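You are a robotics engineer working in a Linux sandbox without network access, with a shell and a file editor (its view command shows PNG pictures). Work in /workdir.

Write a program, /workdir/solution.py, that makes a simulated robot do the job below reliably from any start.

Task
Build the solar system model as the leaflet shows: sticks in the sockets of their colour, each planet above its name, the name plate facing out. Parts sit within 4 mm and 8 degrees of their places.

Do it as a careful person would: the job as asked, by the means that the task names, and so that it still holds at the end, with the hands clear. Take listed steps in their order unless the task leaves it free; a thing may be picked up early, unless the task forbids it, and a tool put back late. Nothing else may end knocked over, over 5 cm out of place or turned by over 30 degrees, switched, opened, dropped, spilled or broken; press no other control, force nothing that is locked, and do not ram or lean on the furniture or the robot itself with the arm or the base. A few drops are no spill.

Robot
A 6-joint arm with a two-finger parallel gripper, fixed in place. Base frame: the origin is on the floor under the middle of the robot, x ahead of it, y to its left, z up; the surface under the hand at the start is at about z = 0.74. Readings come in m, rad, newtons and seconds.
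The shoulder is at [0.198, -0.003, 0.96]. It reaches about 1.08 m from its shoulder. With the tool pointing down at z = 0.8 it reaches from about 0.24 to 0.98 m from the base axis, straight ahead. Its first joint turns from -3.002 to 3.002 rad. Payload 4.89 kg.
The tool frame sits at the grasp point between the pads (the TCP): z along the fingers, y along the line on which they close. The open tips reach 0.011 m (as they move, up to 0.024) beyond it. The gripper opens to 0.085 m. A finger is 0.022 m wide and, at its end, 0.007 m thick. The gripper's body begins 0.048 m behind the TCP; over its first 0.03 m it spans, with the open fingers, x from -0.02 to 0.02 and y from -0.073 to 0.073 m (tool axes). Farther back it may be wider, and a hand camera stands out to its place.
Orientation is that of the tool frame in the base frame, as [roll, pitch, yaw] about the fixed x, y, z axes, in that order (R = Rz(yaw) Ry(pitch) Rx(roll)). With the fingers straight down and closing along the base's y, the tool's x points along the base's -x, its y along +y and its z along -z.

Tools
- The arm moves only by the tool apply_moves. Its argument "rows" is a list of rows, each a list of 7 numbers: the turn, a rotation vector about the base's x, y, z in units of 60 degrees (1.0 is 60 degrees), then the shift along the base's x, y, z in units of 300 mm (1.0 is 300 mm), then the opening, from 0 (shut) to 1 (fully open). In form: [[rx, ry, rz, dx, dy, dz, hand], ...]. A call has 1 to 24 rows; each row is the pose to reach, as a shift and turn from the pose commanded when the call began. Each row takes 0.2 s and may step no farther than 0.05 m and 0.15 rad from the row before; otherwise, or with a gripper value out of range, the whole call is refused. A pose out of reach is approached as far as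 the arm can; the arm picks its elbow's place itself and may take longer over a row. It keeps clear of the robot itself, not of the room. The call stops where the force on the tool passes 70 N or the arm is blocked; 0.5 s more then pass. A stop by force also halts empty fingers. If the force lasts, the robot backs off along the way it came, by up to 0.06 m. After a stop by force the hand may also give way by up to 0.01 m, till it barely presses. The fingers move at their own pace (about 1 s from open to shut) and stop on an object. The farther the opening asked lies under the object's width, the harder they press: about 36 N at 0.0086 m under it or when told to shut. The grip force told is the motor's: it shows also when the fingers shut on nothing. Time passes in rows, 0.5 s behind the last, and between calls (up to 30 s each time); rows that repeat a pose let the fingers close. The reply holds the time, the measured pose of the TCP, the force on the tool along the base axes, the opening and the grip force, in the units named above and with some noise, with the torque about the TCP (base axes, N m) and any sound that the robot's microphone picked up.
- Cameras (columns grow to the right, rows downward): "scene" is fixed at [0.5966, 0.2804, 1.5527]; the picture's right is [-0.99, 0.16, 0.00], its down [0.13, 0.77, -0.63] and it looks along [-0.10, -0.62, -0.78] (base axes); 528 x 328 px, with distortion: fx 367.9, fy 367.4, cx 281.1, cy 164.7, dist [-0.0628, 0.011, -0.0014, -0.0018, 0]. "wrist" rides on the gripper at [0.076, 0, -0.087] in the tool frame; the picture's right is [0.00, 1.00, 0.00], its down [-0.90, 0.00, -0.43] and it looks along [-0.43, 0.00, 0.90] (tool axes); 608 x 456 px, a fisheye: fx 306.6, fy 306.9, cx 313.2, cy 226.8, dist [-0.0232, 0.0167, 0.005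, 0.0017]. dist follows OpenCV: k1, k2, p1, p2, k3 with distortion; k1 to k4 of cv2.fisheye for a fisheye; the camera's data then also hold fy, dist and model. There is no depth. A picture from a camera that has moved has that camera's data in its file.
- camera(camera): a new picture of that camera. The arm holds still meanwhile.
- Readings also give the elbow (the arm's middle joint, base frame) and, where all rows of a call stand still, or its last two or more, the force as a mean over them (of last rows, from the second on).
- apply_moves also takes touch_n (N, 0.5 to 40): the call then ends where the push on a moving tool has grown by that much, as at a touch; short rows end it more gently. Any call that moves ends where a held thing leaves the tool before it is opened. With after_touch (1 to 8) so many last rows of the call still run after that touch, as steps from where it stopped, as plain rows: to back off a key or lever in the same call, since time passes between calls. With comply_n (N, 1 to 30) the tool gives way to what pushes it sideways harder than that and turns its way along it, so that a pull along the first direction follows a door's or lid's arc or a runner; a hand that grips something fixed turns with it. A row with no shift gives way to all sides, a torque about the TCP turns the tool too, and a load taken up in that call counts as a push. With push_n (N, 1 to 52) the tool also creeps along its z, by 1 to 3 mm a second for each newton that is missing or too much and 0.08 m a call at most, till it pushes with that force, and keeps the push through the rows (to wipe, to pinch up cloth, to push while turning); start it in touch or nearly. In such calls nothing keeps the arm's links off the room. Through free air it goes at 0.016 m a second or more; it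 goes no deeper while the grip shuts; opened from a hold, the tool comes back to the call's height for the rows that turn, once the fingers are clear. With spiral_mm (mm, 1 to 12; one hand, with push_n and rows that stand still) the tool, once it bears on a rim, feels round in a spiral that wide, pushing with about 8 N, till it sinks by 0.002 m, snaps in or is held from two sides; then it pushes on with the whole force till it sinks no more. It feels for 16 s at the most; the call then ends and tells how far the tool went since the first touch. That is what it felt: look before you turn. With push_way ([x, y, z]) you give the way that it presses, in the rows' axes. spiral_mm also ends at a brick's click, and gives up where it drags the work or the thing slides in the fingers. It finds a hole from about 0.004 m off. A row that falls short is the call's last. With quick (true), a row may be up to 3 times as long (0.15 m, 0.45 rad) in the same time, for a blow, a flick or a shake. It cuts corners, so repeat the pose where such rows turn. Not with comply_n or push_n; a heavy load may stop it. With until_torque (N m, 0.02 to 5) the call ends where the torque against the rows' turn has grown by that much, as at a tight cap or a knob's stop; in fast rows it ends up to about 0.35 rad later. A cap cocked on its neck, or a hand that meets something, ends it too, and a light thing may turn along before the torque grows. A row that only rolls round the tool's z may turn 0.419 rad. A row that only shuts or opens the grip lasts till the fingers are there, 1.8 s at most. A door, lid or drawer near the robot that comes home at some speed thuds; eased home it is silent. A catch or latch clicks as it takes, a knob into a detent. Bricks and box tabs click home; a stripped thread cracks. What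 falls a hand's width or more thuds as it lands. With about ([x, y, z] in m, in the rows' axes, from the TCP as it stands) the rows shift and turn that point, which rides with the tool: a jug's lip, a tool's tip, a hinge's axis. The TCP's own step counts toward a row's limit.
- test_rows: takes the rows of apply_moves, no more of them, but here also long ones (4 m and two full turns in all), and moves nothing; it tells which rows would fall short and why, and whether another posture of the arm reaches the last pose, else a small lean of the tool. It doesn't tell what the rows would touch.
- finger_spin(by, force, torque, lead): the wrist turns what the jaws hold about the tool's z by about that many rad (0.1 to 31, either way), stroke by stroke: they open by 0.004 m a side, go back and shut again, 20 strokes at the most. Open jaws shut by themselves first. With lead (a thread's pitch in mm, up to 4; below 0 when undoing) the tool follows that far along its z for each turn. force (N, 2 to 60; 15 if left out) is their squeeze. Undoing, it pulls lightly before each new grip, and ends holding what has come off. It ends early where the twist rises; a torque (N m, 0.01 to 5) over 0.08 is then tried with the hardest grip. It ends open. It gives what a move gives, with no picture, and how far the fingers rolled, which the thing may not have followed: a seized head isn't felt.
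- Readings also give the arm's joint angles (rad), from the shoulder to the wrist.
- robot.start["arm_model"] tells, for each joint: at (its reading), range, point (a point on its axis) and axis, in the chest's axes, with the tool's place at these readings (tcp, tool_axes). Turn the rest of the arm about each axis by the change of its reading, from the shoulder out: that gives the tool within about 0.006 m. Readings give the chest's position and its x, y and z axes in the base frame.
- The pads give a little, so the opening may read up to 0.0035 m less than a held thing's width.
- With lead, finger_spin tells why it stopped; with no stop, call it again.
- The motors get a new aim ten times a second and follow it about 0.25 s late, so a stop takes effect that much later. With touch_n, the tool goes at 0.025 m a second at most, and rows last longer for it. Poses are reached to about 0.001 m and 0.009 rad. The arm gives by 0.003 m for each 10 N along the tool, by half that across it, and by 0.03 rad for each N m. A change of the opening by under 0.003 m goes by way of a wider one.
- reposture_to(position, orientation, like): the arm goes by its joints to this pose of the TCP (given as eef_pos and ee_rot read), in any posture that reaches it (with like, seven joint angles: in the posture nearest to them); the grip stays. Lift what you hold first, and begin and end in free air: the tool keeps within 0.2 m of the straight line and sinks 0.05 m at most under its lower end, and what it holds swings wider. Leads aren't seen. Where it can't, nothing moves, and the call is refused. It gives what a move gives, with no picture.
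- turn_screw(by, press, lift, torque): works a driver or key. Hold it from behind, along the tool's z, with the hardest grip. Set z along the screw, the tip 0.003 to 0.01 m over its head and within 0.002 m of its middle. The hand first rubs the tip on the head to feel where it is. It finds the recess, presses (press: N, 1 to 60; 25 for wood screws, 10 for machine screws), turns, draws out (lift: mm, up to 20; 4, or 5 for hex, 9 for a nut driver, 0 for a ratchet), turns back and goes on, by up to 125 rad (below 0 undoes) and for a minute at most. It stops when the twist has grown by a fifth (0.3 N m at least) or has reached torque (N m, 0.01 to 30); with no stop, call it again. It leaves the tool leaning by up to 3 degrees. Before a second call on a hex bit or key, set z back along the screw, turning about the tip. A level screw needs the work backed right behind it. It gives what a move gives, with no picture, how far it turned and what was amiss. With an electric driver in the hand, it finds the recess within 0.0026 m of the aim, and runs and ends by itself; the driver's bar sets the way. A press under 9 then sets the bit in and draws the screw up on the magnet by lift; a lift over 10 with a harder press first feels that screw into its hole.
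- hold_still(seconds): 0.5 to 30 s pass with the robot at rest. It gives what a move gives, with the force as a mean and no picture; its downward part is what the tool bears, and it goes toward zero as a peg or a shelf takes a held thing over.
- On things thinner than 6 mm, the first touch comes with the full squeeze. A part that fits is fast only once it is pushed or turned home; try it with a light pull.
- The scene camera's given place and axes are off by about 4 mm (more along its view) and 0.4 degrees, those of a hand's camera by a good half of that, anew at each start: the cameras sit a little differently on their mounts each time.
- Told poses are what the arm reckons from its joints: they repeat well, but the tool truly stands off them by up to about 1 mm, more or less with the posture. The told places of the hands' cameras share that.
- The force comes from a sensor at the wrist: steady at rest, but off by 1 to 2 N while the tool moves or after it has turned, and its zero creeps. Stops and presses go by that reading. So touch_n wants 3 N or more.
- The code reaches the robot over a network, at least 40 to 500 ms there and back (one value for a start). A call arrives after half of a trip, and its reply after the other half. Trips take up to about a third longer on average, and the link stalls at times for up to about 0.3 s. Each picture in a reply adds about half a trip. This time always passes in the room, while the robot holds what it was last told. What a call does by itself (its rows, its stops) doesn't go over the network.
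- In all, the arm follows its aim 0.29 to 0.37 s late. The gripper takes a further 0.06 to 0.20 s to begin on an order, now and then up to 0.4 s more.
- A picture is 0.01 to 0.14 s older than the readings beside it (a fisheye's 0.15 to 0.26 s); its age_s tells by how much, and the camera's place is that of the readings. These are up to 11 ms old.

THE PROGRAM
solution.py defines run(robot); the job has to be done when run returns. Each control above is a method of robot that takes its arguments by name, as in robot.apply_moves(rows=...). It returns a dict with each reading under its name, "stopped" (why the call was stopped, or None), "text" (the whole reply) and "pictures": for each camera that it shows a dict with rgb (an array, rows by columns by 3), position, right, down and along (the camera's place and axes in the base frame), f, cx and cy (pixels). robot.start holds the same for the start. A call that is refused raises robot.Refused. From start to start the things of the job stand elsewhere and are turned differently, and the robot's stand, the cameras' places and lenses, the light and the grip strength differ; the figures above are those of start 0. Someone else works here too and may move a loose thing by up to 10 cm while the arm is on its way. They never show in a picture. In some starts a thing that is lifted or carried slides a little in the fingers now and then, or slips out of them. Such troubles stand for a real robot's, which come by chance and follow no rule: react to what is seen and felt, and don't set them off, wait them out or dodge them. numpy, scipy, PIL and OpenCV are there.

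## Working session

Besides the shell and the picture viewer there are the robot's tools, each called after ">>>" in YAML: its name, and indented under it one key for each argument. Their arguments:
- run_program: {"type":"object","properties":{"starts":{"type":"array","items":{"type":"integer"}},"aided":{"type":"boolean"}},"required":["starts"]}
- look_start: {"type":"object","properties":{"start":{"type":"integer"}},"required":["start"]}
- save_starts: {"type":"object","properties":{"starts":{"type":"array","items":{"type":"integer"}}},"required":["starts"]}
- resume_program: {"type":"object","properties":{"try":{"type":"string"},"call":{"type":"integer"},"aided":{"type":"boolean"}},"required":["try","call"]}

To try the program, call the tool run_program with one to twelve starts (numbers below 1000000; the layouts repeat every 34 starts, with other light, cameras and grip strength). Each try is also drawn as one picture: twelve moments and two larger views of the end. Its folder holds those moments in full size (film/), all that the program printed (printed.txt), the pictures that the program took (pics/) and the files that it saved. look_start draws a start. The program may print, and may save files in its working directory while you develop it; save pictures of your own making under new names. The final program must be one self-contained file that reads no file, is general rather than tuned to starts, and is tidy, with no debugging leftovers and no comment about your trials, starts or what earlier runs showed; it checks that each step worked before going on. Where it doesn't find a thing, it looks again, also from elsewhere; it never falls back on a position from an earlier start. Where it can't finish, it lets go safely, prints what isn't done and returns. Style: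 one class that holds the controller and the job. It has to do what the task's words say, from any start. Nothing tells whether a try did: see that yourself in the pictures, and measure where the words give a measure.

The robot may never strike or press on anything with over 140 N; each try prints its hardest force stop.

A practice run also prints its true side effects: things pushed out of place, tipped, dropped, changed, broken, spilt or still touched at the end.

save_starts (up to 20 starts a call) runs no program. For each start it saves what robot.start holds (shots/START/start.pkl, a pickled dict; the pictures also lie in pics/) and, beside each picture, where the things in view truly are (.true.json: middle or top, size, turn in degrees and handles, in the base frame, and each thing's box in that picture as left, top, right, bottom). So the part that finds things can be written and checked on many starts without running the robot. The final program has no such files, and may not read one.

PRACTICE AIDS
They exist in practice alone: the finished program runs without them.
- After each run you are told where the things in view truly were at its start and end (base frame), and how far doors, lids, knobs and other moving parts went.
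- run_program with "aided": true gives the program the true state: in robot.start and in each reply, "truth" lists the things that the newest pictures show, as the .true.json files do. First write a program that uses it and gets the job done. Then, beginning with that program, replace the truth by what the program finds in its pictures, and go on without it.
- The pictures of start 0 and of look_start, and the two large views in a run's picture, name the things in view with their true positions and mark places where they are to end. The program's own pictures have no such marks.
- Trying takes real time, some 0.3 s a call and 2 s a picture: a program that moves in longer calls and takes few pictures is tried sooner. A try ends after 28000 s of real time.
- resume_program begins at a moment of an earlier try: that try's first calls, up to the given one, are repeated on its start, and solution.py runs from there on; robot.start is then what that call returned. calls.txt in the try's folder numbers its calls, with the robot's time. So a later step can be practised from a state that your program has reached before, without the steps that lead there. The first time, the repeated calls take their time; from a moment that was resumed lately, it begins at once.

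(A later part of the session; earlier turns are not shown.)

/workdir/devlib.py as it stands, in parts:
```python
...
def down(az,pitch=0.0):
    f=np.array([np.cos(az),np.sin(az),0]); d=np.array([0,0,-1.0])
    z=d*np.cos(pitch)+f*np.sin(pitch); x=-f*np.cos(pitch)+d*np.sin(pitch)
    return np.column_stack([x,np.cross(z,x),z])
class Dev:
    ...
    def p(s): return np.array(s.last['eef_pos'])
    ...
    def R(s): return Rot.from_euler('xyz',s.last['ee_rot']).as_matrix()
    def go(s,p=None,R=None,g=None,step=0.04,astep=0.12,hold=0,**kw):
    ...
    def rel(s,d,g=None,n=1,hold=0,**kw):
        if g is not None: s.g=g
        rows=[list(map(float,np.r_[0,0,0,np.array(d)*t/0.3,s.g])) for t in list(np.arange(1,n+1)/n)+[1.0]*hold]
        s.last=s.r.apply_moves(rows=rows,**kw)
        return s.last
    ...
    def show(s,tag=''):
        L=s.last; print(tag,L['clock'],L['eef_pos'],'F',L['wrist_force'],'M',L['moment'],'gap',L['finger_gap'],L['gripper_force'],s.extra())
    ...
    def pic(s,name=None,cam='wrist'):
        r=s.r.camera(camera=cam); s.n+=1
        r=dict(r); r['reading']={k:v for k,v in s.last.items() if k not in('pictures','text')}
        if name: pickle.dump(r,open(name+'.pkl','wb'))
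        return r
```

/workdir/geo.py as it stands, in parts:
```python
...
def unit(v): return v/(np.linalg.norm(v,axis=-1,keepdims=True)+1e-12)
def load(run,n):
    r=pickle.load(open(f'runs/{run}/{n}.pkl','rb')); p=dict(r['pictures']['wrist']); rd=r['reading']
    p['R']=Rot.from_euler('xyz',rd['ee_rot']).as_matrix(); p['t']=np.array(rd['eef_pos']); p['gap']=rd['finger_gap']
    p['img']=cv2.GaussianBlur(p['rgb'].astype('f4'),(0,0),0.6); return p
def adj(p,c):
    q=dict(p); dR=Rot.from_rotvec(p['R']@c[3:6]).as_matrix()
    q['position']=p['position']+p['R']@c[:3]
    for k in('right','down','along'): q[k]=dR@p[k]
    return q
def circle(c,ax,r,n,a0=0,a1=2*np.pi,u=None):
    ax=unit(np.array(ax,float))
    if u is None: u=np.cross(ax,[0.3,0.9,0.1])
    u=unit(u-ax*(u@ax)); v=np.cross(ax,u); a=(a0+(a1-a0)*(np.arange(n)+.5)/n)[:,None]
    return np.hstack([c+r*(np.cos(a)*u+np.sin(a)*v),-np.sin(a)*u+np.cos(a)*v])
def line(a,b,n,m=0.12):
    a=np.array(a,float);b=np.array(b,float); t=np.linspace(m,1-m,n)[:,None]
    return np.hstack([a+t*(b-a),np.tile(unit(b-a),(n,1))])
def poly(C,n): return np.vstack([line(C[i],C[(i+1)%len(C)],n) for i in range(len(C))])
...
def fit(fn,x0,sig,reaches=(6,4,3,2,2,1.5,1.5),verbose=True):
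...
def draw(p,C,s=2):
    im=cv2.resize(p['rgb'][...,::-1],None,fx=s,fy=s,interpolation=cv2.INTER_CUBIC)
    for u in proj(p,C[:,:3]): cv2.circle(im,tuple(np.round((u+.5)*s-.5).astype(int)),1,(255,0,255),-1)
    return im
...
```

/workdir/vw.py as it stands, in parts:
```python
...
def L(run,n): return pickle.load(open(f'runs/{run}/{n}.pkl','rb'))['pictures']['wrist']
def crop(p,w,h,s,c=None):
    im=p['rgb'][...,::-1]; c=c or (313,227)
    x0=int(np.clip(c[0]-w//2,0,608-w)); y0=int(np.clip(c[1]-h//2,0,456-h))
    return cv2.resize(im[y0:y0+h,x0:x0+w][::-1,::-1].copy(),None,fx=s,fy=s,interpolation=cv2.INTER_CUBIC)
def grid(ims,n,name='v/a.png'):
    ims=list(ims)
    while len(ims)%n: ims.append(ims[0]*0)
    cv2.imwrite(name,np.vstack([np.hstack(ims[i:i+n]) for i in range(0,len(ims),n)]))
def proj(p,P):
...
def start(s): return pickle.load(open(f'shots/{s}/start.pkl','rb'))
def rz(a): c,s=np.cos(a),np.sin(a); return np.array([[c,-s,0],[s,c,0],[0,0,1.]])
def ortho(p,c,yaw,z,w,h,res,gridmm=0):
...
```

View /workdir/v/a.png

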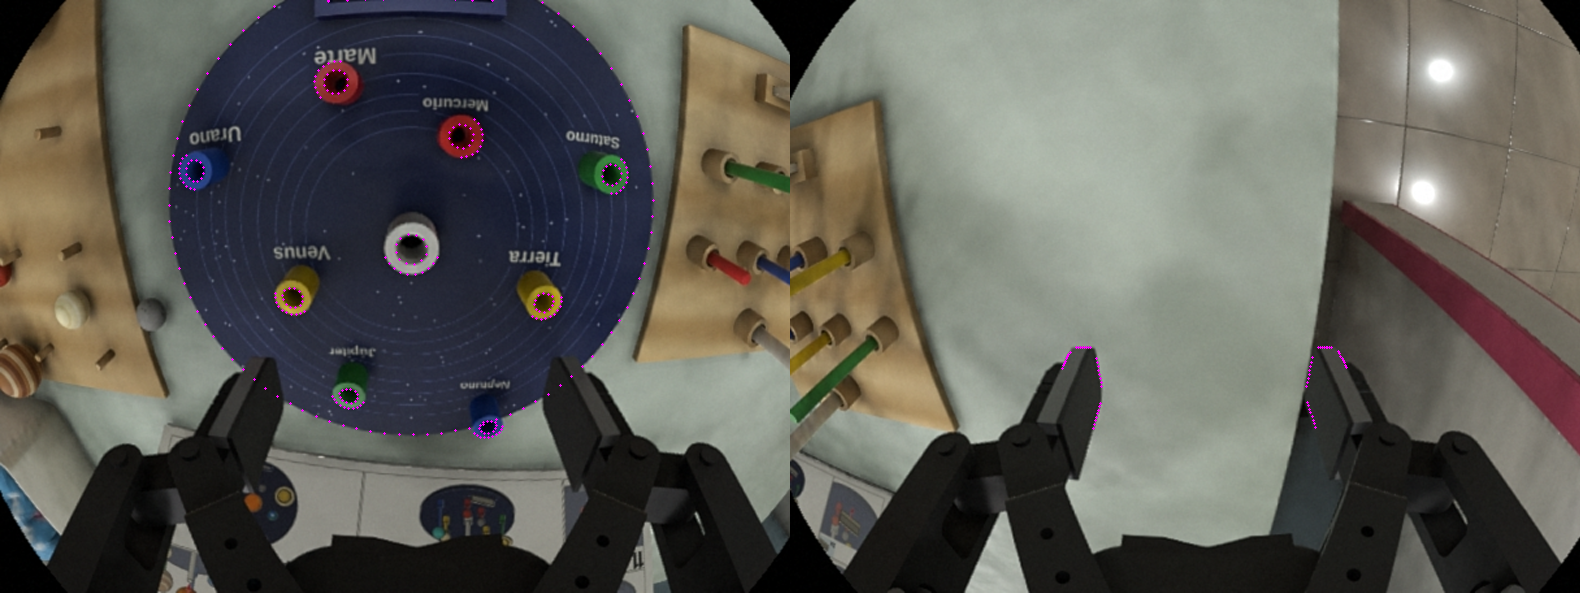

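```bash
cd /workdir; cat > solution.py <<'EOF'
import sys,os; sys.path.insert(0,'/workdir')
from devlib import *
def run(robot):
    d=Dev(robot); rad=np.radians
    def tr(n):
        print('   ',[(t['centre'],t['tilt'],t['foot_top_z']) for t in d.last['truth'] if t['name'] in(n,'starry model base')])
    B=np.array([0.5208,-0.2935,0]); az=rad(-45); R=down(az); off=np.array([-0.0002,-0.0012,0])
    sock=lambda r,a: B+r*np.array([np.cos(rad(a-134.92)),np.sin(rad(a-134.92)),0])
    S=np.array([0.648,-0.093,0])+off
    d.go(S+1.0*Z,R,g=0.3); d.go(S+0.88*Z,R,hold=1); d.pic('s0'); d.go(S+0.8045*Z,R); d.show('at')
    d.rel([0,0,0],g=0,hold=1); d.show('shut'); d.pic('s1')
    d.rel([0,0,0.03],n=6); d.show('lift'); d.go(S+0.94*Z,R)
    M=sock(0.054,247.5); d.go(M+0.94*Z,R); d.go(M+0.842*Z,R,hold=2); d.pic('s2'); tr('red stick')
    f=-R[:,0]
    for o in [0.003,0.002,0.0015,0.001,0]:
        d.go(M+o*f+0.838*Z,R,hold=1)
        d.rel([0,0,-0.04],n=10,touch_n=4); d.show(f'off {o}'); tr('red stick')
        if o: d.rel([0,0,0.84-d.p[2]],n=3)
    d.rel([0,0,0],hold=4,push_n=10); d.show('push10'); tr('red stick')
    d.rel([0,0,0],hold=4,push_n=25); d.show('push25'); tr('red stick')
    d.rel([0,0,0.012],n=12,touch_n=12); d.show('pull'); tr('red stick')
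    d.rel([0,0,0],hold=8,push_n=15); d.show('push15'); tr('red stick')
    d.rel([0,0,0],g=0.3,hold=1); d.go(M+0.9*Z,R,hold=1); d.pic('s3'); tr('red stick')
    # red planet onto it
    P=np.array([0.293,-0.535,0])+off
    d.go(P+0.9*Z,down(rad(-90)),g=0.5); d.go(P+0.82*Z,hold=1); d.pic('p0'); d.go(P+(0.751+0.0242)*Z); d.show('at')
    d.rel([0,0,0],g=0,hold=1); d.show('shut'); d.pic('p1'); tr('red planet')
    d.go(P+0.9*Z); d.go(M+0.9*Z,R); d.go(M+0.85*Z,R,hold=2); d.pic('p2'); tr('red planet')
    for o in [0.003,0.002,0.0015,0.001,0]:
        d.go(M+o*f+0.838*Z,R,hold=1)
        d.rel([0,0,-0.03],n=10,touch_n=4); d.show(f'off {o}'); tr('red planet')
        if o: d.rel([0,0,0.84-d.p[2]],n=3)
    d.rel([0,0,0],hold=4,push_n=10); d.show('push10'); tr('red planet')
    d.rel([0,0,0],hold=4,push_n=25); d.show('push25'); tr('red planet')
    d.rel([0,0,0.012],n=12,touch_n=12); d.show('pull'); tr('red planet')
    d.rel([0,0,0],hold=8,push_n=15); d.show('push15'); tr('red planet')
    d.rel([0,0,0],g=0.5,hold=1); d.go(M+0.9*Z,R,hold=1); d.pic('p3'); tr('red planet'); tr('red stick')
EOF
```

```text
(no output)
```

>>> run_program:
  starts: [0]
  aided: true

```text
start 0: the program ran to its end; ended at 100 s after 63 calls; force stops 0; side effects: none; picture: runs/007_start0/film.png
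truly, at the start (base frame, m): starry model base middle [0.521, -0.292, 0.759], turned -135.0 degrees; red stick middle [0.648, -0.093, 0.773], turned -135.0 degrees; grey planet middle [0.435, -0.45, 0.75], turned 75.0 degrees; yellow stick middle [0.723, -0.097, 0.783], turned -135.0 degrees; cream planet middle [0.38, -0.492, 0.761], turned 137.0 degrees; yellow stick middle [0.719, -0.023, 0.783], turned -135.0 degrees; blue planet middle [0.402, -0.129, 0.754], turned 167.0 degrees; red stick middle [0.651, -0.167, 0.773], turned -135.0 degrees; red planet middle [0.293, -0.535, 0.759], turned 148.0 degrees; green stick middle [0.758, -0.062, 0.793], turned -135.0 degrees; brown planet middle [0.348, -0.605, 0.771], turned -74.0 degrees; planet ring middle [0.206, -0.412, 0.758], turned -135.0 degrees; green stick middle [0.613, -0.128, 0.793], turned -135.0 degrees; yellow planet middle [0.236, -0.345, 0.766], turned -144.0 degrees; blue stick middle [0.684, -0.058, 0.803], turned -135.0 degrees; teal planet middle [0.493, -0.647, 0.757], turned -60.0 degrees
truly, at the end (base frame, m): starry model base middle [0.521, -0.292, 0.759], turned -135.0 degrees; grey planet middle [0.435, -0.45, 0.75], turned 75.0 degrees; yellow stick middle [0.723, -0.097, 0.783], turned -135.0 degrees; cream planet middle [0.38, -0.492, 0.761], turned 137.0 degrees; yellow stick middle [0.719, -0.023, 0.783], turned -135.0 degrees; blue planet middle [0.402, -0.129, 0.754], turned 167.0 degrees; red stick middle [0.651, -0.167, 0.773], turned -135.0 degrees; red planet middle [0.5, -0.242, 0.807], turned -153.0 degrees; green stick middle [0.758, -0.062, 0.793], turned -135.0 degrees; brown planet middle [0.348, -0.605, 0.771], turned -74.0 degrees; planet ring middle [0.206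, -0.412, 0.758], turned -135.0 degrees; green stick middle [0.613, -0.128, 0.793], turned -135.0 degrees; yellow planet middle [0.236, -0.345, 0.766], turned -144.0 degrees; blue stick middle [0.688, -0.055, 0.803], turned -132.0 degrees; teal planet middle [0.493, -0.647, 0.757], turned -60.0 degrees; blue stick middle [0.687, -0.132, 0.803], turned -135.0 degrees
, 0.832])]
off 0.002 71.3 [0.502, -0.246, 0.8228] F [-0.2, -0.2, 1.7] M [0.05, -0.03, 0.02] gap 0.0248 35.6 ["stopped in row 8: the force on the tool changed by as much as was asked; the commanded pose now lies on the row's line, as far along as the tool got"]
    [([0.521, -0.292, 0.759], 0, [0.74, 0.778]), ([0.502, -0.245, 0.807], 7, [0.794, 0.821])]
off 0.0015 76.2 [0.5014, -0.2447, 0.8227] F [-0.5, 0.1, 2.2] M [-0.05, -0.1, -0.01] gap 0.0248 35.6 ["stopped in row 8: the force on the tool changed by as much as was asked; the commanded pose now lies on the row's line, as far along as the tool got"]
    [([0.521, -0.292, 0.759], 0, [0.74, 0.778]), ([0.501, -0.244, 0.807], 7, [0.794, 0.821])]
off 0.001 81.1 [0.5013, -0.2445, 0.8229] F [0.6, -0.3, 2.5] M [0.01, 0.05, 0.0] gap 0.0248 35.3 ["stopped in row 8: the force on the tool changed by as much as was asked; the commanded pose now lies on the row's line, as far along as the tool got"]
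    [([0.521, -0.292, 0.759], 0, [0.74, 0.778]), ([0.501, -0.244, 0.807], 7, [0.794, 0.821])]
off 0 86.0 [0.5007, -0.244, 0.8228] F [-0.2, 0.5, 3.0] M [-0.09, -0.08, -0.03] gap 0.0248 35.7 ["stopped in row 8: the force on the tool changed by as much as was asked; the commanded pose now lies on the row's line, as far along as the tool got"]
    [([0.521, -0.292, 0.759], 0, [0.74, 0.778]), ([0.5, -0.243, 0.807], 6, [0.794, 0.821])]
push10 87.8 [0.5011, -0.2442, 0.8224] F [-0.1, 0.0, 8.7] M [-0.06, -0.09, -0.03] gap 0.0248 35.4 ['mean force: [0.15, 0.09, 7.67]']
    [([0.521, -0.292, 0.759], 0, [0.74, 0.778]), ([0.501, -0.243, 0.807], 6, [0.794, 0.82])]
push25 89.7 [0.5014, -0.2443, 0.8145] F [0.8, -0.4, 17.5] M [0.05, 0.05, -0.01] gap 0.0241 35.8 ['mean force: [0.5, -0.12, 15.06]']
    [([0.521, -0.292, 0.759], 0, [0.74, 0.778]), ([0.501, -0.243, 0.806], 3, [0.794, 0.819])]
pull 92.9 [0.5002, -0.2432, 0.8203] F [0.2, -0.2, -1.2] M [0.03, 0.02, -0.01] gap 0.0241 36.0 []
    [([0.521, -0.292, 0.759], 0, [0.74, 0.778]), ([0.5, -0.242, 0.812], 3, [0.8, 0.824])]
push15 95.5 [0.5018, -0.2442, 0.8123] F [0.5, 0.3, 15.7] M [-0.08, 0.04, -0.02] gap 0.0237 35.7 ['mean force: [0.39, 0.15, 12.12]']
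    [([0.521, -0.292, 0.759], 0, [0.74, 0.778]), ([0.501, -0.243, 0.807], 2, [0.794, 0.819])]
SHORT 0.0068 0.004 []
    [([0.521, -0.292, 0.759], 0, [0.74, 0.778]), ([0.5, -0.242, 0.807], 0, [0.796, 0.819])]
    [([0.521, -0.292, 0.759], 0, [0.74, 0.778]), ([0.5, -0.242, 0.783], 0, [0.758, 0.808]), ([0.651, -0.167, 0.773], 0, [0.748, 0.798])]
```

```bash
cd /workdir; cat runs/007_start0/printed.txt | cut -c1-330
```

```text
at 7.4 [0.6481, -0.0944, 0.8048] F [-0.4, 1.4, -0.2] M [-0.17, -0.01, -0.04] gap 0.0255 0.1 []
shut 9.3 [0.648, -0.0944, 0.8047] F [-0.4, 1.1, -0.4] M [-0.13, 0.0, -0.04] gap 0.0081 36.0 ['mean force: [-0.31, 1.22, -0.12]']
lift 11.6 [0.6477, -0.0943, 0.8345] F [0.1, 2.0, -0.1] M [-0.26, 0.09, -0.04] gap 0.0081 35.6 []
    [([0.521, -0.292, 0.759], 0, [0.74, 0.778]), ([0.501, -0.243, 0.81], 0, [0.785, 0.835]), ([0.651, -0.167, 0.773], 0, [0.748, 0.798])]
off 0.003 19.7 [0.5024, -0.2466, 0.8342] F [-0.1, -0.1, 0.4] M [0.0, -0.06, -0.01] gap 0.0081 35.5 ["stopped in row 3: the force on the tool changed by as much as was asked; the commanded pose now lies on the row's line, as far along as the tool got"]
    [([0.521, -0.292, 0.759], 0, [0.74, 0.778]), ([0.502, -0.246, 0.803], 1, [0.778, 0.828]), ([0.651, -0.167, 0.773], 0, [0.748, 0.798])]
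off 0.002 23.7 [0.5017, -0.2455, 0.8344] F [0.9, 0.3, 0.5] M [-0.05, 0.11, 0.0] gap 0.0081 35.6 ["stopped in row 3: the force on the tool changed by as much as was asked; the commanded pose now lies on the row's line, as far along as the tool got"]
    [([0.521, -0.292, 0.759], 0, [0.74, 0.778]), ([0.502, -0.245, 0.803], 1, [0.778, 0.828]), ([0.651, -0.167, 0.773], 0, [0.748, 0.798])]
off 0.0015 27.8 [0.5008, -0.244, 0.8326] F [0.3, 0.9, -0.9] M [-0.15, 0.05, -0.03] gap 0.0081 35.7 ["stopped in row 4: the force on the tool changed by as much as was asked; the commanded pose now lies on the row's line, as far along as the tool got"]
    [([0.521, -0.292, 0.759], 0, [0.74, 0.778]), ([0.501, -0.243, 0.801], 1, [0.776, 0.826]), ([0.651, -0.167, 0.773], 0, [0.748, 0.798])]
off 0.001 32.0 [0.5007, -0.2442, 0.8323] F [0.2, -0.5, 0.0] M [0.07, 0.02, -0.01] gap 0.0081 36.2 ["stopped in row 4: the force on the tool changed by as much as was asked; the commanded pose now lies on the row's line, as far along as the tool got"]
    [([0.521, -0.292, 0.759], 0, [0.74, 0.778]), ([0.501, -0.243, 0.801], 2, [0.776, 0.826]), ([0.651, -0.167, 0.773], 0, [0.748, 0.798])]
off 0 36.1 [0.5004, -0.2433, 0.832] F [0.2, -0.3, -0.3] M [0.03, 0.02, -0.01] gap 0.0081 35.8 ["stopped in row 4: the force on the tool changed by as much as was asked; the commanded pose now lies on the row's line, as far along as the tool got"]
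    [([0.521, -0.292, 0.759], 0, [0.74, 0.778]), ([0.5, -0.242, 0.801], 1, [0.776, 0.826]), ([0.651, -0.167, 0.773], 0, [0.748, 0.798])]
push10 38.0 [0.5006, -0.2434, 0.8146] F [0.7, -0.3, 1.0] M [0.03, 0.1, 0.0] gap 0.0081 36.9 ['mean force: [0.48, 0.07, 0.22]']
    [([0.521, -0.292, 0.759], 0, [0.74, 0.778]), ([0.5, -0.243, 0.783], 1, [0.758, 0.808]), ([0.651, -0.167, 0.773], 0, [0.748, 0.798])]
push25 39.8 [0.5011, -0.244, 0.8079] F [0.2, -0.6, 16.4] M [-0.07, 0.03, 0.01] gap 0.0081 35.5 ['mean force: [-0.32, 0.8, 13.93]']
    [([0.521, -0.292, 0.759], 0, [0.74, 0.778]), ([0.501, -0.243, 0.783], 2, [0.758, 0.808]), ([0.651, -0.167, 0.773], 0, [0.748, 0.798])]
pull 43.0 [0.5005, -0.2434, 0.8135] F [-0.1, -1.1, -1.2] M [0.09, -0.02, 0.0] gap 0.0081 35.3 []
    [([0.521, -0.292, 0.759], 0, [0.74, 0.778]), ([0.5, -0.242, 0.789], 0, [0.764, 0.814]), ([0.651, -0.167, 0.773], 0, [0.748, 0.798])]
push15 45.6 [0.5012, -0.244, 0.8054] F [-0.4, -0.2, 14.1] M [-0.03, 0.02, 0.01] gap 0.0081 35.9 ['mean force: [-0.52, -0.17, 11.62]']
    [([0.521, -0.292, 0.759], 0, [0.74, 0.778]), ([0.501, -0.243, 0.783], 2, [0.758, 0.808]), ([0.651, -0.167, 0.773], 0, [0.748, 0.798])]
SHORT 0.0068 0.003 []
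    [([0.521, -0.292, 0.759], 0, [0.74, 0.778]), ([0.5, -0.242, 0.783], 0, [0.758, 0.808]), ([0.651, -0.167, 0.773], 0, [0.748, 0.798])]
at 55.8 [0.2929, -0.5364, 0.7752] F [0.3, 0.7, -0.5] M [-0.11, 0.08, -0.05] gap 0.0425 0.1 []
shut 57.4 [0.2928, -0.5363, 0.7751] F [0.1, 0.7, -0.6] M [-0.12, 0.05, -0.04] gap 0.0248 36.2 ['mean force: [0.17, 0.56, -0.33]']
    [([0.521, -0.292, 0.759], 0, [0.74, 0.778]), ([0.293, -0.535, 0.759], 0, [0.748, 0.771])]
    [([0.521, -0.292, 0.759], 0, [0.74, 0.778]), ([0.499, -0.243, 0.835], 1, [0.823, 0.846])]
off 0.003 66.4 [0.5031, -0.2461, 0.8344] F [-0.2, 0.0, 0.2] M [0.01, -0.04, -0.03] gap 0.0248 35.8 ["stopped in row 4: the force on the tool changed by as much as was asked; the commanded pose now lies on the row's line, as far along as the tool got"]
    [([0.521, -0.292, 0.759], 0, [0.74, 0.778]), ([0.503, -0.245, 0.819], 7, [0.805, 0.832])]
off 0.002 71.3 [0.502, -0.246, 0.8228] F [-0.2, -0.2, 1.7] M [0.05, -0.03, 0.02] gap 0.0248 35.6 ["stopped in row 8: the force on the tool changed by as much as was asked; the commanded pose now lies on the row's line, as far along as the tool got"]
    [([0.521, -0.292, 0.759], 0, [0.74, 0.778]), ([0.502, -0.245, 0.807], 7, [0.794, 0.821])]
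off 0.0015 76.2 [0.5014, -0.2447, 0.8227] F [-0.5, 0.1, 2.2] M [-0.05, -0.1, -0.01] gap 0.0248 35.6 ["stopped in row 8: the force on the tool changed by as much as was asked; the commanded pose now lies on the row's line, as far along as the tool got"]
    [([0.521, -0.292, 0.759], 0, [0.74, 0.778]), ([0.501, -0.244, 0.807], 7, [0.794, 0.821])]
off 0.001 81.1 [0.5013, -0.2445, 0.8229] F [0.6, -0.3, 2.5] M [0.01, 0.05, 0.0] gap 0.0248 35.3 ["stopped in row 8: the force on the tool changed by as much as was asked; the commanded pose now lies on the row's line, as far along as the tool got"]
    [([0.521, -0.292, 0.759], 0, [0.74, 0.778]), ([0.501, -0.244, 0.807], 7, [0.794, 0.821])]
off 0 86.0 [0.5007, -0.244, 0.8228] F [-0.2, 0.5, 3.0] M [-0.09, -0.08, -0.03] gap 0.0248 35.7 ["stopped in row 8: the force on the tool changed by as much as was asked; the commanded pose now lies on the row's line, as far along as the tool got"]
    [([0.521, -0.292, 0.759], 0, [0.74, 0.778]), ([0.5, -0.243, 0.807], 6, [0.794, 0.821])]
push10 87.8 [0.5011, -0.2442, 0.8224] F [-0.1, 0.0, 8.7] M [-0.06, -0.09, -0.03] gap 0.0248 35.4 ['mean force: [0.15, 0.09, 7.67]']
    [([0.521, -0.292, 0.759], 0, [0.74, 0.778]), ([0.501, -0.243, 0.807], 6, [0.794, 0.82])]
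push25 89.7 [0.5014, -0.2443, 0.8145] F [0.8, -0.4, 17.5] M [0.05, 0.05, -0.01] gap 0.0241 35.8 ['mean force: [0.5, -0.12, 15.06]']
    [([0.521, -0.292, 0.759], 0, [0.74, 0.778]), ([0.501, -0.243, 0.806], 3, [0.794, 0.819])]
pull 92.9 [0.5002, -0.2432, 0.8203] F [0.2, -0.2, -1.2] M [0.03, 0.02, -0.01] gap 0.0241 36.0 []
    [([0.521, -0.292, 0.759], 0, [0.74, 0.778]), ([0.5, -0.242, 0.812], 3, [0.8, 0.824])]
push15 95.5 [0.5018, -0.2442, 0.8123] F [0.5, 0.3, 15.7] M [-0.08, 0.04, -0.02] gap 0.0237 35.7 ['mean force: [0.39, 0.15, 12.12]']
    [([0.521, -0.292, 0.759], 0, [0.74, 0.778]), ([0.501, -0.243, 0.807], 2, [0.794, 0.819])]
SHORT 0.0068 0.004 []
    [([0.521, -0.292, 0.759], 0, [0.74, 0.778]), ([0.5, -0.242, 0.807], 0, [0.796, 0.819])]
    [([0.521, -0.292, 0.759], 0, [0.74, 0.778]), ([0.5, -0.242, 0.783], 0, [0.758, 0.808]), ([0.651, -0.167, 0.773], 0, [0.748, 0.798])]
```

```bash
cd /workdir; python3 -c "
from vw import *
r='007_start0'
grid([crop(L(r,n),200,200,2,(313,270))[::-1,::-1] for n in ['s0','s1','s2','s3','p0','p1','p2','p3']],4)
"
```

```text
(no output)
```

View /workdir/v/a.png

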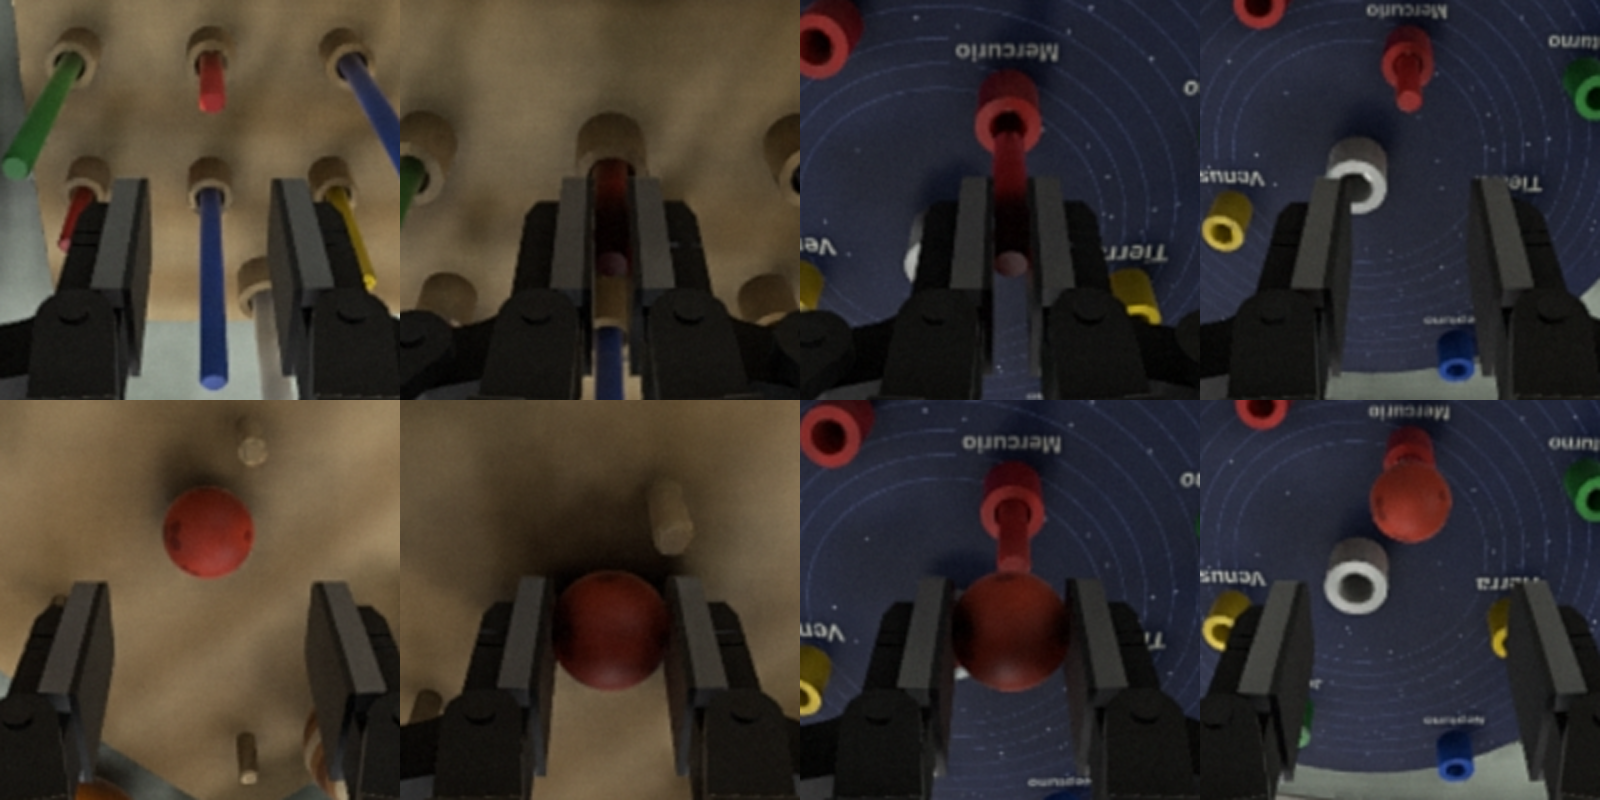

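```bash
cd /workdir; cat > t2.py <<'EOF'
from geo import *
import json,collections
np.set_printoptions(precision=2,suppress=True,linewidth=170)
def samp(p,P):
    uv=proj(p,P).astype('f4'); ok=(uv[:,0]>40)&(uv[:,0]<p['rgb'].shape[1]-40)&(uv[:,1]>10)&(uv[:,1]<290)
    if ok.mean()<0.3: return None
    c=cv2.remap(p['rgb'].astype('f4'),uv[ok][None,:,0],uv[ok][None,:,1],cv2.INTER_LINEAR)[0]
    return np.median(c,0)
def ft(c): l=np.log(c+6); return np.array([l[0]-l[1],l[2]-l[1],l.mean()])
for cam in('wrist','scene'):
  D=collections.defaultdict(list)
  for s in range(40):
    p=start(s)['pictures'][cam]; T={t['name']:t for t in json.load(open(f'shots/{s}/pics/000_scene.true.json'))['things']}
    b=np.array(T['starry model base']['centre']); b[2]=0.74
    t=samp(p,circle(b,Z,0.155,60)[:,:3])
    if t is None: continue
    t0=ft(t); D['table'].append(t0)
    def add(n,c):
        if c is not None: D[n].append(ft(c)-t0)
    add('navy',samp(p,circle(b+0.016*Z,Z,0.04,60)[:,:3]))
    for n,t in T.items():
        if 'planet' in n and 'ring' not in n and t['tilt']<5: add(n,samp(p,circle(np.array(t['centre']),p['position']-t['centre'],t['size'][0]*0.22,20)[:,:3]))
    r=T['planet ring']; c=np.array(r['centre']); add('ring',samp(p,circle(c,Z,0.025,20)[:,:3]))
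    add('wood',samp(p,circle(c+rz(np.radians(r['yaw']))@[0,0.116,-0.01],Z,0.06,40)[:,:3]))
  print(cam)
  for n,v in D.items(): v=np.array(v); print(f'{n:14s}',len(v),np.median(v,0),v.std(0),np.percentile(v,3,0),np.percentile(v,97,0))
print([ (np.round([start(s)['pictures']['wrist'][k] for k in('cx','cy')],1)) for s in range(4)],[start(s)['pictures']['wrist']['dist'] for s in range(3)],set(start(s)['pictures']['scene']['model'] for s in range(40)))
ims=[cv2.resize(start(s)['pictures']['wrist']['rgb'][...,::-1],(304,228),interpolation=cv2.INTER_AREA) for s in range(20)]
grid(ims,5)
EOF
python3 t2.py
```

```text
wrist
table          34 [-0.04 -0.11  4.88] [0.03 0.03 0.13] [-0.08 -0.17  4.69] [ 0.02 -0.07  5.12]
grey planet    16 [ 0.07  0.02 -0.33] [0.01 0.02 0.14] [ 0.06 -0.   -0.48] [ 0.11  0.05 -0.07]
cream planet   16 [ 0.13 -0.18  0.08] [0.01 0.03 0.13] [ 0.1  -0.23 -0.24] [ 0.15 -0.14  0.19]
blue planet    15 [-0.54  0.37 -0.43] [0.03 0.1  0.16] [-0.6   0.24 -0.66] [-0.5   0.57 -0.13]
red planet     14 [ 0.98 -0.2  -0.65] [0.05 0.04 0.16] [ 0.89 -0.27 -0.95] [ 1.04 -0.14 -0.46]
brown planet   15 [ 0.37 -0.34 -0.34] [0.02 0.03 0.11] [ 0.33 -0.38 -0.55] [ 0.39 -0.26 -0.17]
yellow planet  19 [ 0.2  -0.7  -0.19] [0.02 0.07 0.11] [ 0.19 -0.86 -0.4 ] [ 0.25 -0.65 -0.04]
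teal planet    14 [-0.65  0.04 -0.12] [0.04 0.01 0.11] [-0.72  0.01 -0.38] [-0.59  0.05 -0.01]
ring           14 [ 0.11 -0.16  0.13] [0.01 0.02 0.09] [ 0.09 -0.19 -0.04] [ 0.12 -0.13  0.27]
wood           22 [ 0.24 -0.26 -0.19] [0.03 0.03 0.13] [ 0.16 -0.34 -0.39] [ 0.26 -0.25  0.01]
navy           27 [-0.01  0.39 -0.94] [0.03 0.06 0.15] [-0.05  0.29 -1.14] [ 0.04  0.48 -0.66]
scene
table          40 [-0.03 -0.12  4.75] [0.03 0.03 0.12] [-0.09 -0.17  4.58] [ 0.03 -0.05  4.96]
navy           40 [-0.    0.38 -0.89] [0.03 0.06 0.09] [-0.05  0.29 -1.05] [ 0.05  0.5  -0.72]
grey planet    33 [ 0.08 -0.02 -0.29] [0.09 0.08 0.28] [-0.   -0.24 -0.74] [ 0.24  0.05 -0.03]
cream planet   38 [ 0.12 -0.16  0.02] [0.06 0.07 0.17] [ 0.02 -0.24 -0.35] [ 0.22 -0.02  0.29]
blue planet    38 [-0.39  0.23 -0.42] [0.21 0.12 0.26] [-0.61 -0.05 -0.89] [0.11 0.39 0.05]
red planet     36 [ 0.8  -0.21 -0.6 ] [0.33 0.11 0.35] [ 0.05 -0.38 -1.19] [ 1.01 -0.01  0.09]
brown planet   38 [ 0.32 -0.29 -0.37] [0.07 0.08 0.21] [ 0.18 -0.37 -0.79] [ 0.43 -0.17 -0.06]
yellow planet  29 [ 0.21 -0.63 -0.24] [0.05 0.13 0.23] [ 0.08 -0.8  -0.81] [ 0.26 -0.34  0.11]
teal planet    39 [-0.57  0.02 -0.23] [0.14 0.03 0.18] [-0.67 -0.06 -0.54] [-0.2   0.04  0.12]
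ring           40 [ 0.16 -0.24 -0.04] [0.03 0.04 0.17] [ 0.12 -0.31 -0.36] [ 0.22 -0.16  0.26]
wood           40 [ 0.24 -0.26 -0.12] [0.02 0.03 0.12] [ 0.21 -0.31 -0.34] [ 0.28 -0.19  0.08]
[array([313.2, 226.8]), array([313.2, 226.8]), array([313.2, 226.8]), array([313.2, 226.8])] [array([-0.02,  0.02,  0.01,  0.  ]), array([-0.02,  0.02,  0.01,  0.  ]), array([-0.02,  0.02,  0.01,  0.  ])] {'radial'}
```

View /workdir/v/a.png

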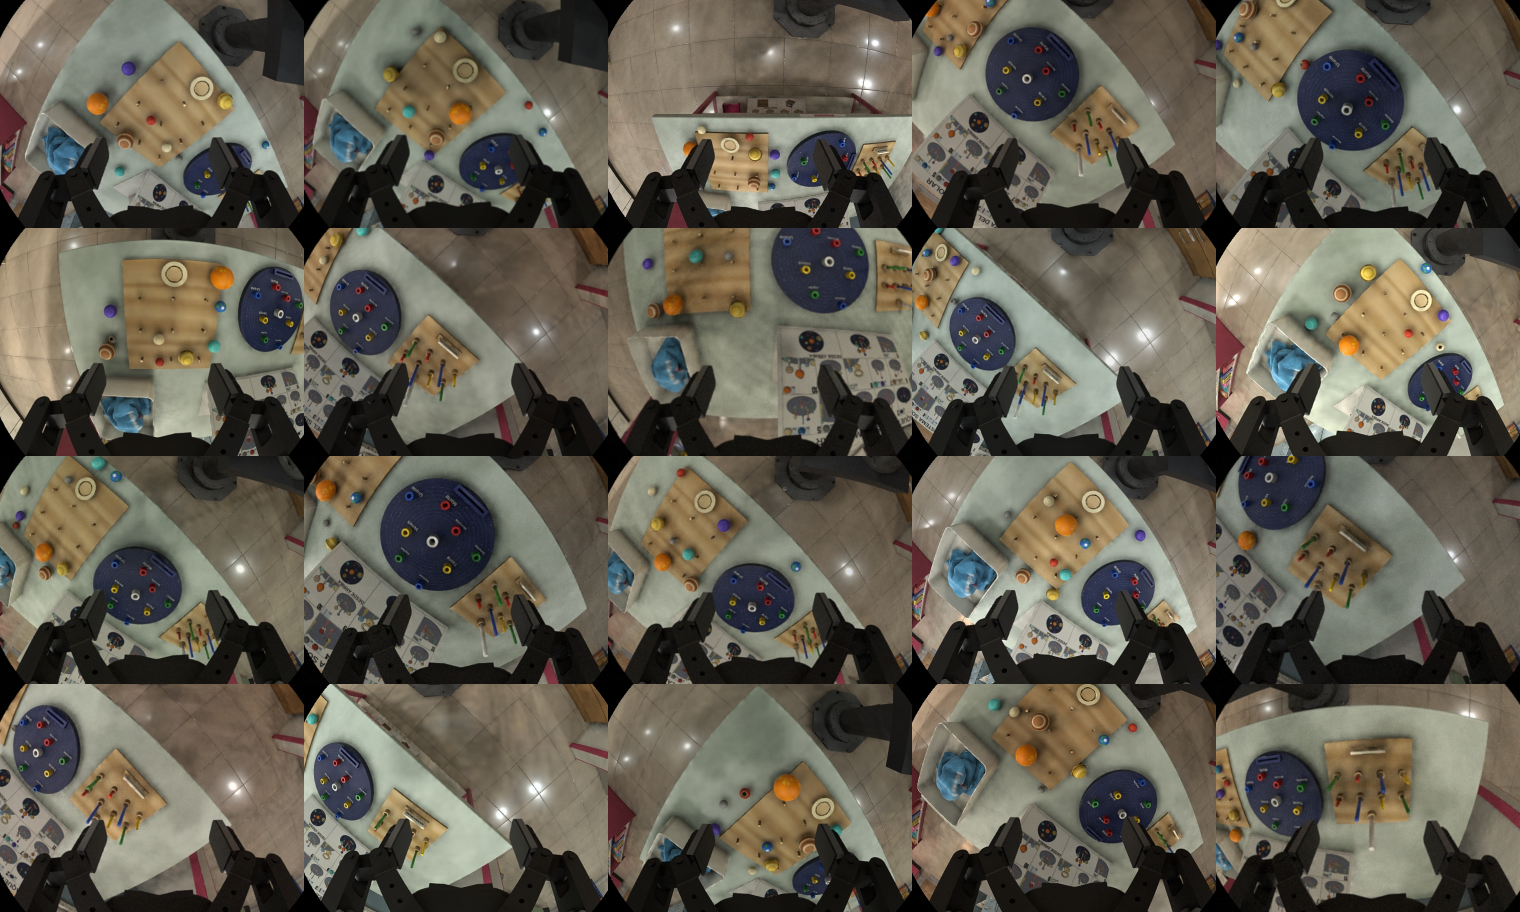

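```bash
cd /workdir; cat >> geo.py <<'EOF'
from scipy.optimize import least_squares
def rod(a,b,r,eye,n=10,ends=True):
    a=np.array(a,float);b=np.array(b,float); ax=unit(b-a); e=eye-a; e=e-ax*(e@ax); d=np.linalg.norm(e); e/=d; s=np.cross(ax,e)
    o=[e*r*r/d+k*s*r*np.sqrt(1-r*r/d/d) for k in(1,-1)]
    out=[line(a+o[0],b+o[0],n,0.05),line(b+o[1],a+o[1],n,0.05)]
    if ends: out.append(circle(b,ax,r,8,-1.2,1.2,-e))
    return np.vstack(out)
def rect(c,R,w,h,z,n=14): return poly([c+R@[a*w/2,b*h/2,z] for a,b in[(-1,-1),(1,-1),(1,1),(-1,1)]],n)
EOF
cat > t3.py <<'EOF'
from geo import *
np.set_printoptions(precision=2,suppress=True,linewidth=170)
r='006_start0'; cal=np.load('cal0.npy'); A=lambda n: adj(load(r,n),cal)
# white balance per picture
for n in['over0','over1','over2','base0','base4','stick0','plan0','fing0']:
    p=A(n); l=np.log(cv2.blur(p['rgb'].astype('f4'),(5,5))+6); a=l[...,0]-l[...,1]; b=l[...,2]-l[...,1]; m=(a<-0.02)&(a>-0.15)&(abs(b+0.07)<0.08)&(l[...,1]>4.4); print(n,np.median(a[m]).round(3),np.median(b[m]).round(3),np.median(l[m]).round(2),end='; ')
print()
sc=start(0)['pictures']['scene']
def leaf(x):
    R=rz(x[2]); w,h,le=x[3:6]; c=np.r_[x[:2],x[6]]
    return np.array([c+R@[a*w/2,b*h*np.sin(le),b*h*np.cos(le)] for a,b in[(-1,0),(1,0),(1,1),(-1,1)]])
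uv=np.array([[487,600],[818,360],[696,78],[284,300]])/3-1/3
x=least_squares(lambda x:(proj(sc,leaf(np.r_[x,0.741]))-uv).ravel(),[0.66,-0.42,-2.3,0.42,0.3,0.4]).x; x=np.r_[x,0.741]; print(x*1e3)
V=[A(n) for n in['over0','over1','over2','stick1','stick3','bin1','base9','base0','plan2']]
x=fit(lambda x:[(p,poly(leaf(x),25)) for p in V],x,[.01,.01,.03,.01,.01,.05,.002],(10,8,6,4,3,2,2)); print('leaf',x[[0,1,3,4,6]]*1e3,np.degrees(x[[2,5]]))
LF=leaf(x)
# rack
V=[A(n) for n in[f'stick{i}' for i in range(6)]+['plate0']]
cups=[(-78,25,90),(-26,25,70),(26,25,110),(78,25,50),(-78,-30,70),(-26,-30,110),(26,-30,50),(78,-30,90)]
def rack(x,p):
    c=np.r_[x[:2],0]; R=rz(x[2]); w,h,dx,y1,y2,yw,ch,co,ci,lw,rw,cow,chw=x[3:16]; out=[rect(c,R,w,h,0.748)]; e=p['position']
    for u,v,l in cups:
        q=c+R@[u/52*dx,y1 if v>0 else y2,0.748]
        out+=[rod(q+0.025*Z,q+l/1e3*Z,0.004,e),rod(q,q+ch*Z,co,e,4),circle(q+ch*Z,Z,ci,6,-1.2,1.2,e-q)]
    q=c+R@[0,yw,0.748]; out+=[rod(q+0.025*Z,q+lw*Z,rw,e,20),rod(q,q+chw*Z,cow,e,4)]
    py,pl,pt,pz,hl,hw,hz=x[16:23]; out+=[rect(c+R@[0,py,0],R,pl,pt,pz,8),rect(c+R@[0,py,0],R,hl,hw,hz,8)]
    return np.vstack(out)
x0=np.r_[0.6885,-0.0975,np.radians(-135),.2,.22,.052,.025,-.03,.08,.016,.009,.005,.13,.006,.011,.016,-.085,.07,.004,.778,.08,.015,.758]
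x=fit(lambda x:[(p,rack(x,p)) for p in V],x0,np.r_[.005,.005,.02,[.003]*20],(8,6,5,4,3,3,2,2,1.5)); print('rack',x[:2]*1e3,np.degrees(x[2]),'w,h,dx,y1,y2,yw,ch,co,ci,lw,rw,cow,chw',x[3:16]*1e3,'py,pl,pt,pz,hl,hw,hz',x[16:]*1e3)
i1=draw(V[6],rack(x,V[6]),1.3)
V=[A(f'plan{i}') for i in range(6)]
def tray(x,p):
    c=np.r_[x[:2],0]; R=rz(x[2]); w,h,dx,y0,y1,y2,ph,pr,ry,ro,ri,rzz,pe,pz=x[3:]; e=p['position']; out=[rect(c,R,w,h,0.748)]
    for u in(-1,0,1):
        for v in(y0,y1,y2): q=c+R@[u*dx,v,0.748]; out.append(rod(q,q+ph*Z,pr,e,3))
    q=c+R@[0,ry,0]; out+=[circle(q+rzz*Z,Z,ro,24),circle(q+rzz*Z,Z,ri,24),circle(q+pz*Z,Z,pe,16)]
    return np.vstack(out)
x0=np.r_[0.2885,-0.4915,np.radians(-135),.24,.3,.083,-.057,.026,.113,.016,.0025,-.113,.0295,.0195,.761,.0175,.761]
x=fit(lambda x:[(p,tray(x,p)) for p in V],x0,np.r_[.005,.005,.02,[.003]*14],(8,6,5,4,3,3,2,2,1.5)); print('tray',x[:2]*1e3,np.degrees(x[2]),'w,h,dx,y0,y1,y2,ph,pr,ry,ro,ri,rzz,pe,pz',x[3:]*1e3)
i2=draw(V[3],tray(x,V[3]),1.3)
V=[A(n) for n in['bin0','bin1','bin2','over0','plan1']]
x=fit(lambda x:[(p,rect(np.r_[x[:2],0],rz(x[2]),x[3],x[4],x[5],20)) for p in V],[0.402,-0.828,np.radians(-135),.215,.275,.83],[.01,.01,.03,.01,.01,.02],(10,8,6,4,3,2,2)); print('bin',x*1e3)
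a=np.radians(-135); O=[ortho(A(n),[0.55,-0.4],a,0.74,1.58,1.0,0.001,0.1) for n in('over0','over2')]
O=np.hstack([O[1][:,:790],O[0][:,790:]])[:950]
cv2.imwrite('v/a.png',np.vstack([np.hstack([i1,i2]),O[:,:1580]]))
EOF
python3 t3.py
```

```text
over0 -0.058 -0.075 4.97; over1 -0.058 -0.077 4.97; over2 -0.055 -0.076 5.08; base0 -0.06 -0.078 4.86; base4 -0.059 -0.077 4.88; stick0 -0.054 -0.076 5.04; plan0 -0.06 -0.076 5.05; fing0 -0.051 -0.075 5.02; 
[  655.45  -421.97 -2488.02   419.21   301.26   526.71   741.  ]
ok 0.39 med 0.166 inl 0.34
leaf [ 648.64 -422.96  410.37  300.82  745.41] [-142.29   30.09]
ok 0.57 med 0.229 inl 0.48
rack [687.21 -98.2 ] -135.3580968745707 w,h,dx,y1,y2,yw,ch,co,ci,lw,rw,cow,chw [199.08 219.75  50.07  25.05 -29.9   80.19  18.79   5.77   6.09 129.5    6.     7.99  24.07] py,pl,pt,pz,hl,hw,hz [-83.73  71.71   0.01 776.84  83.26  10.06 759.4 ]
ok 0.53 med 0.255 inl 0.44
tray [ 285.91 -492.47] -135.04307072336746 w,h,dx,y0,y1,y2,ph,pr,ry,ro,ri,rzz,pe,pz [ 238.69  298.71   82.03  -57.32   26.41  114.46   12.32    1.06 -113.05   29.67   19.67  760.34   19.68  759.94]
ok 0.61 med 0.216 inl 0.53
bin [  401.32  -830.42 -2355.84   212.57   269.98   829.99]
```

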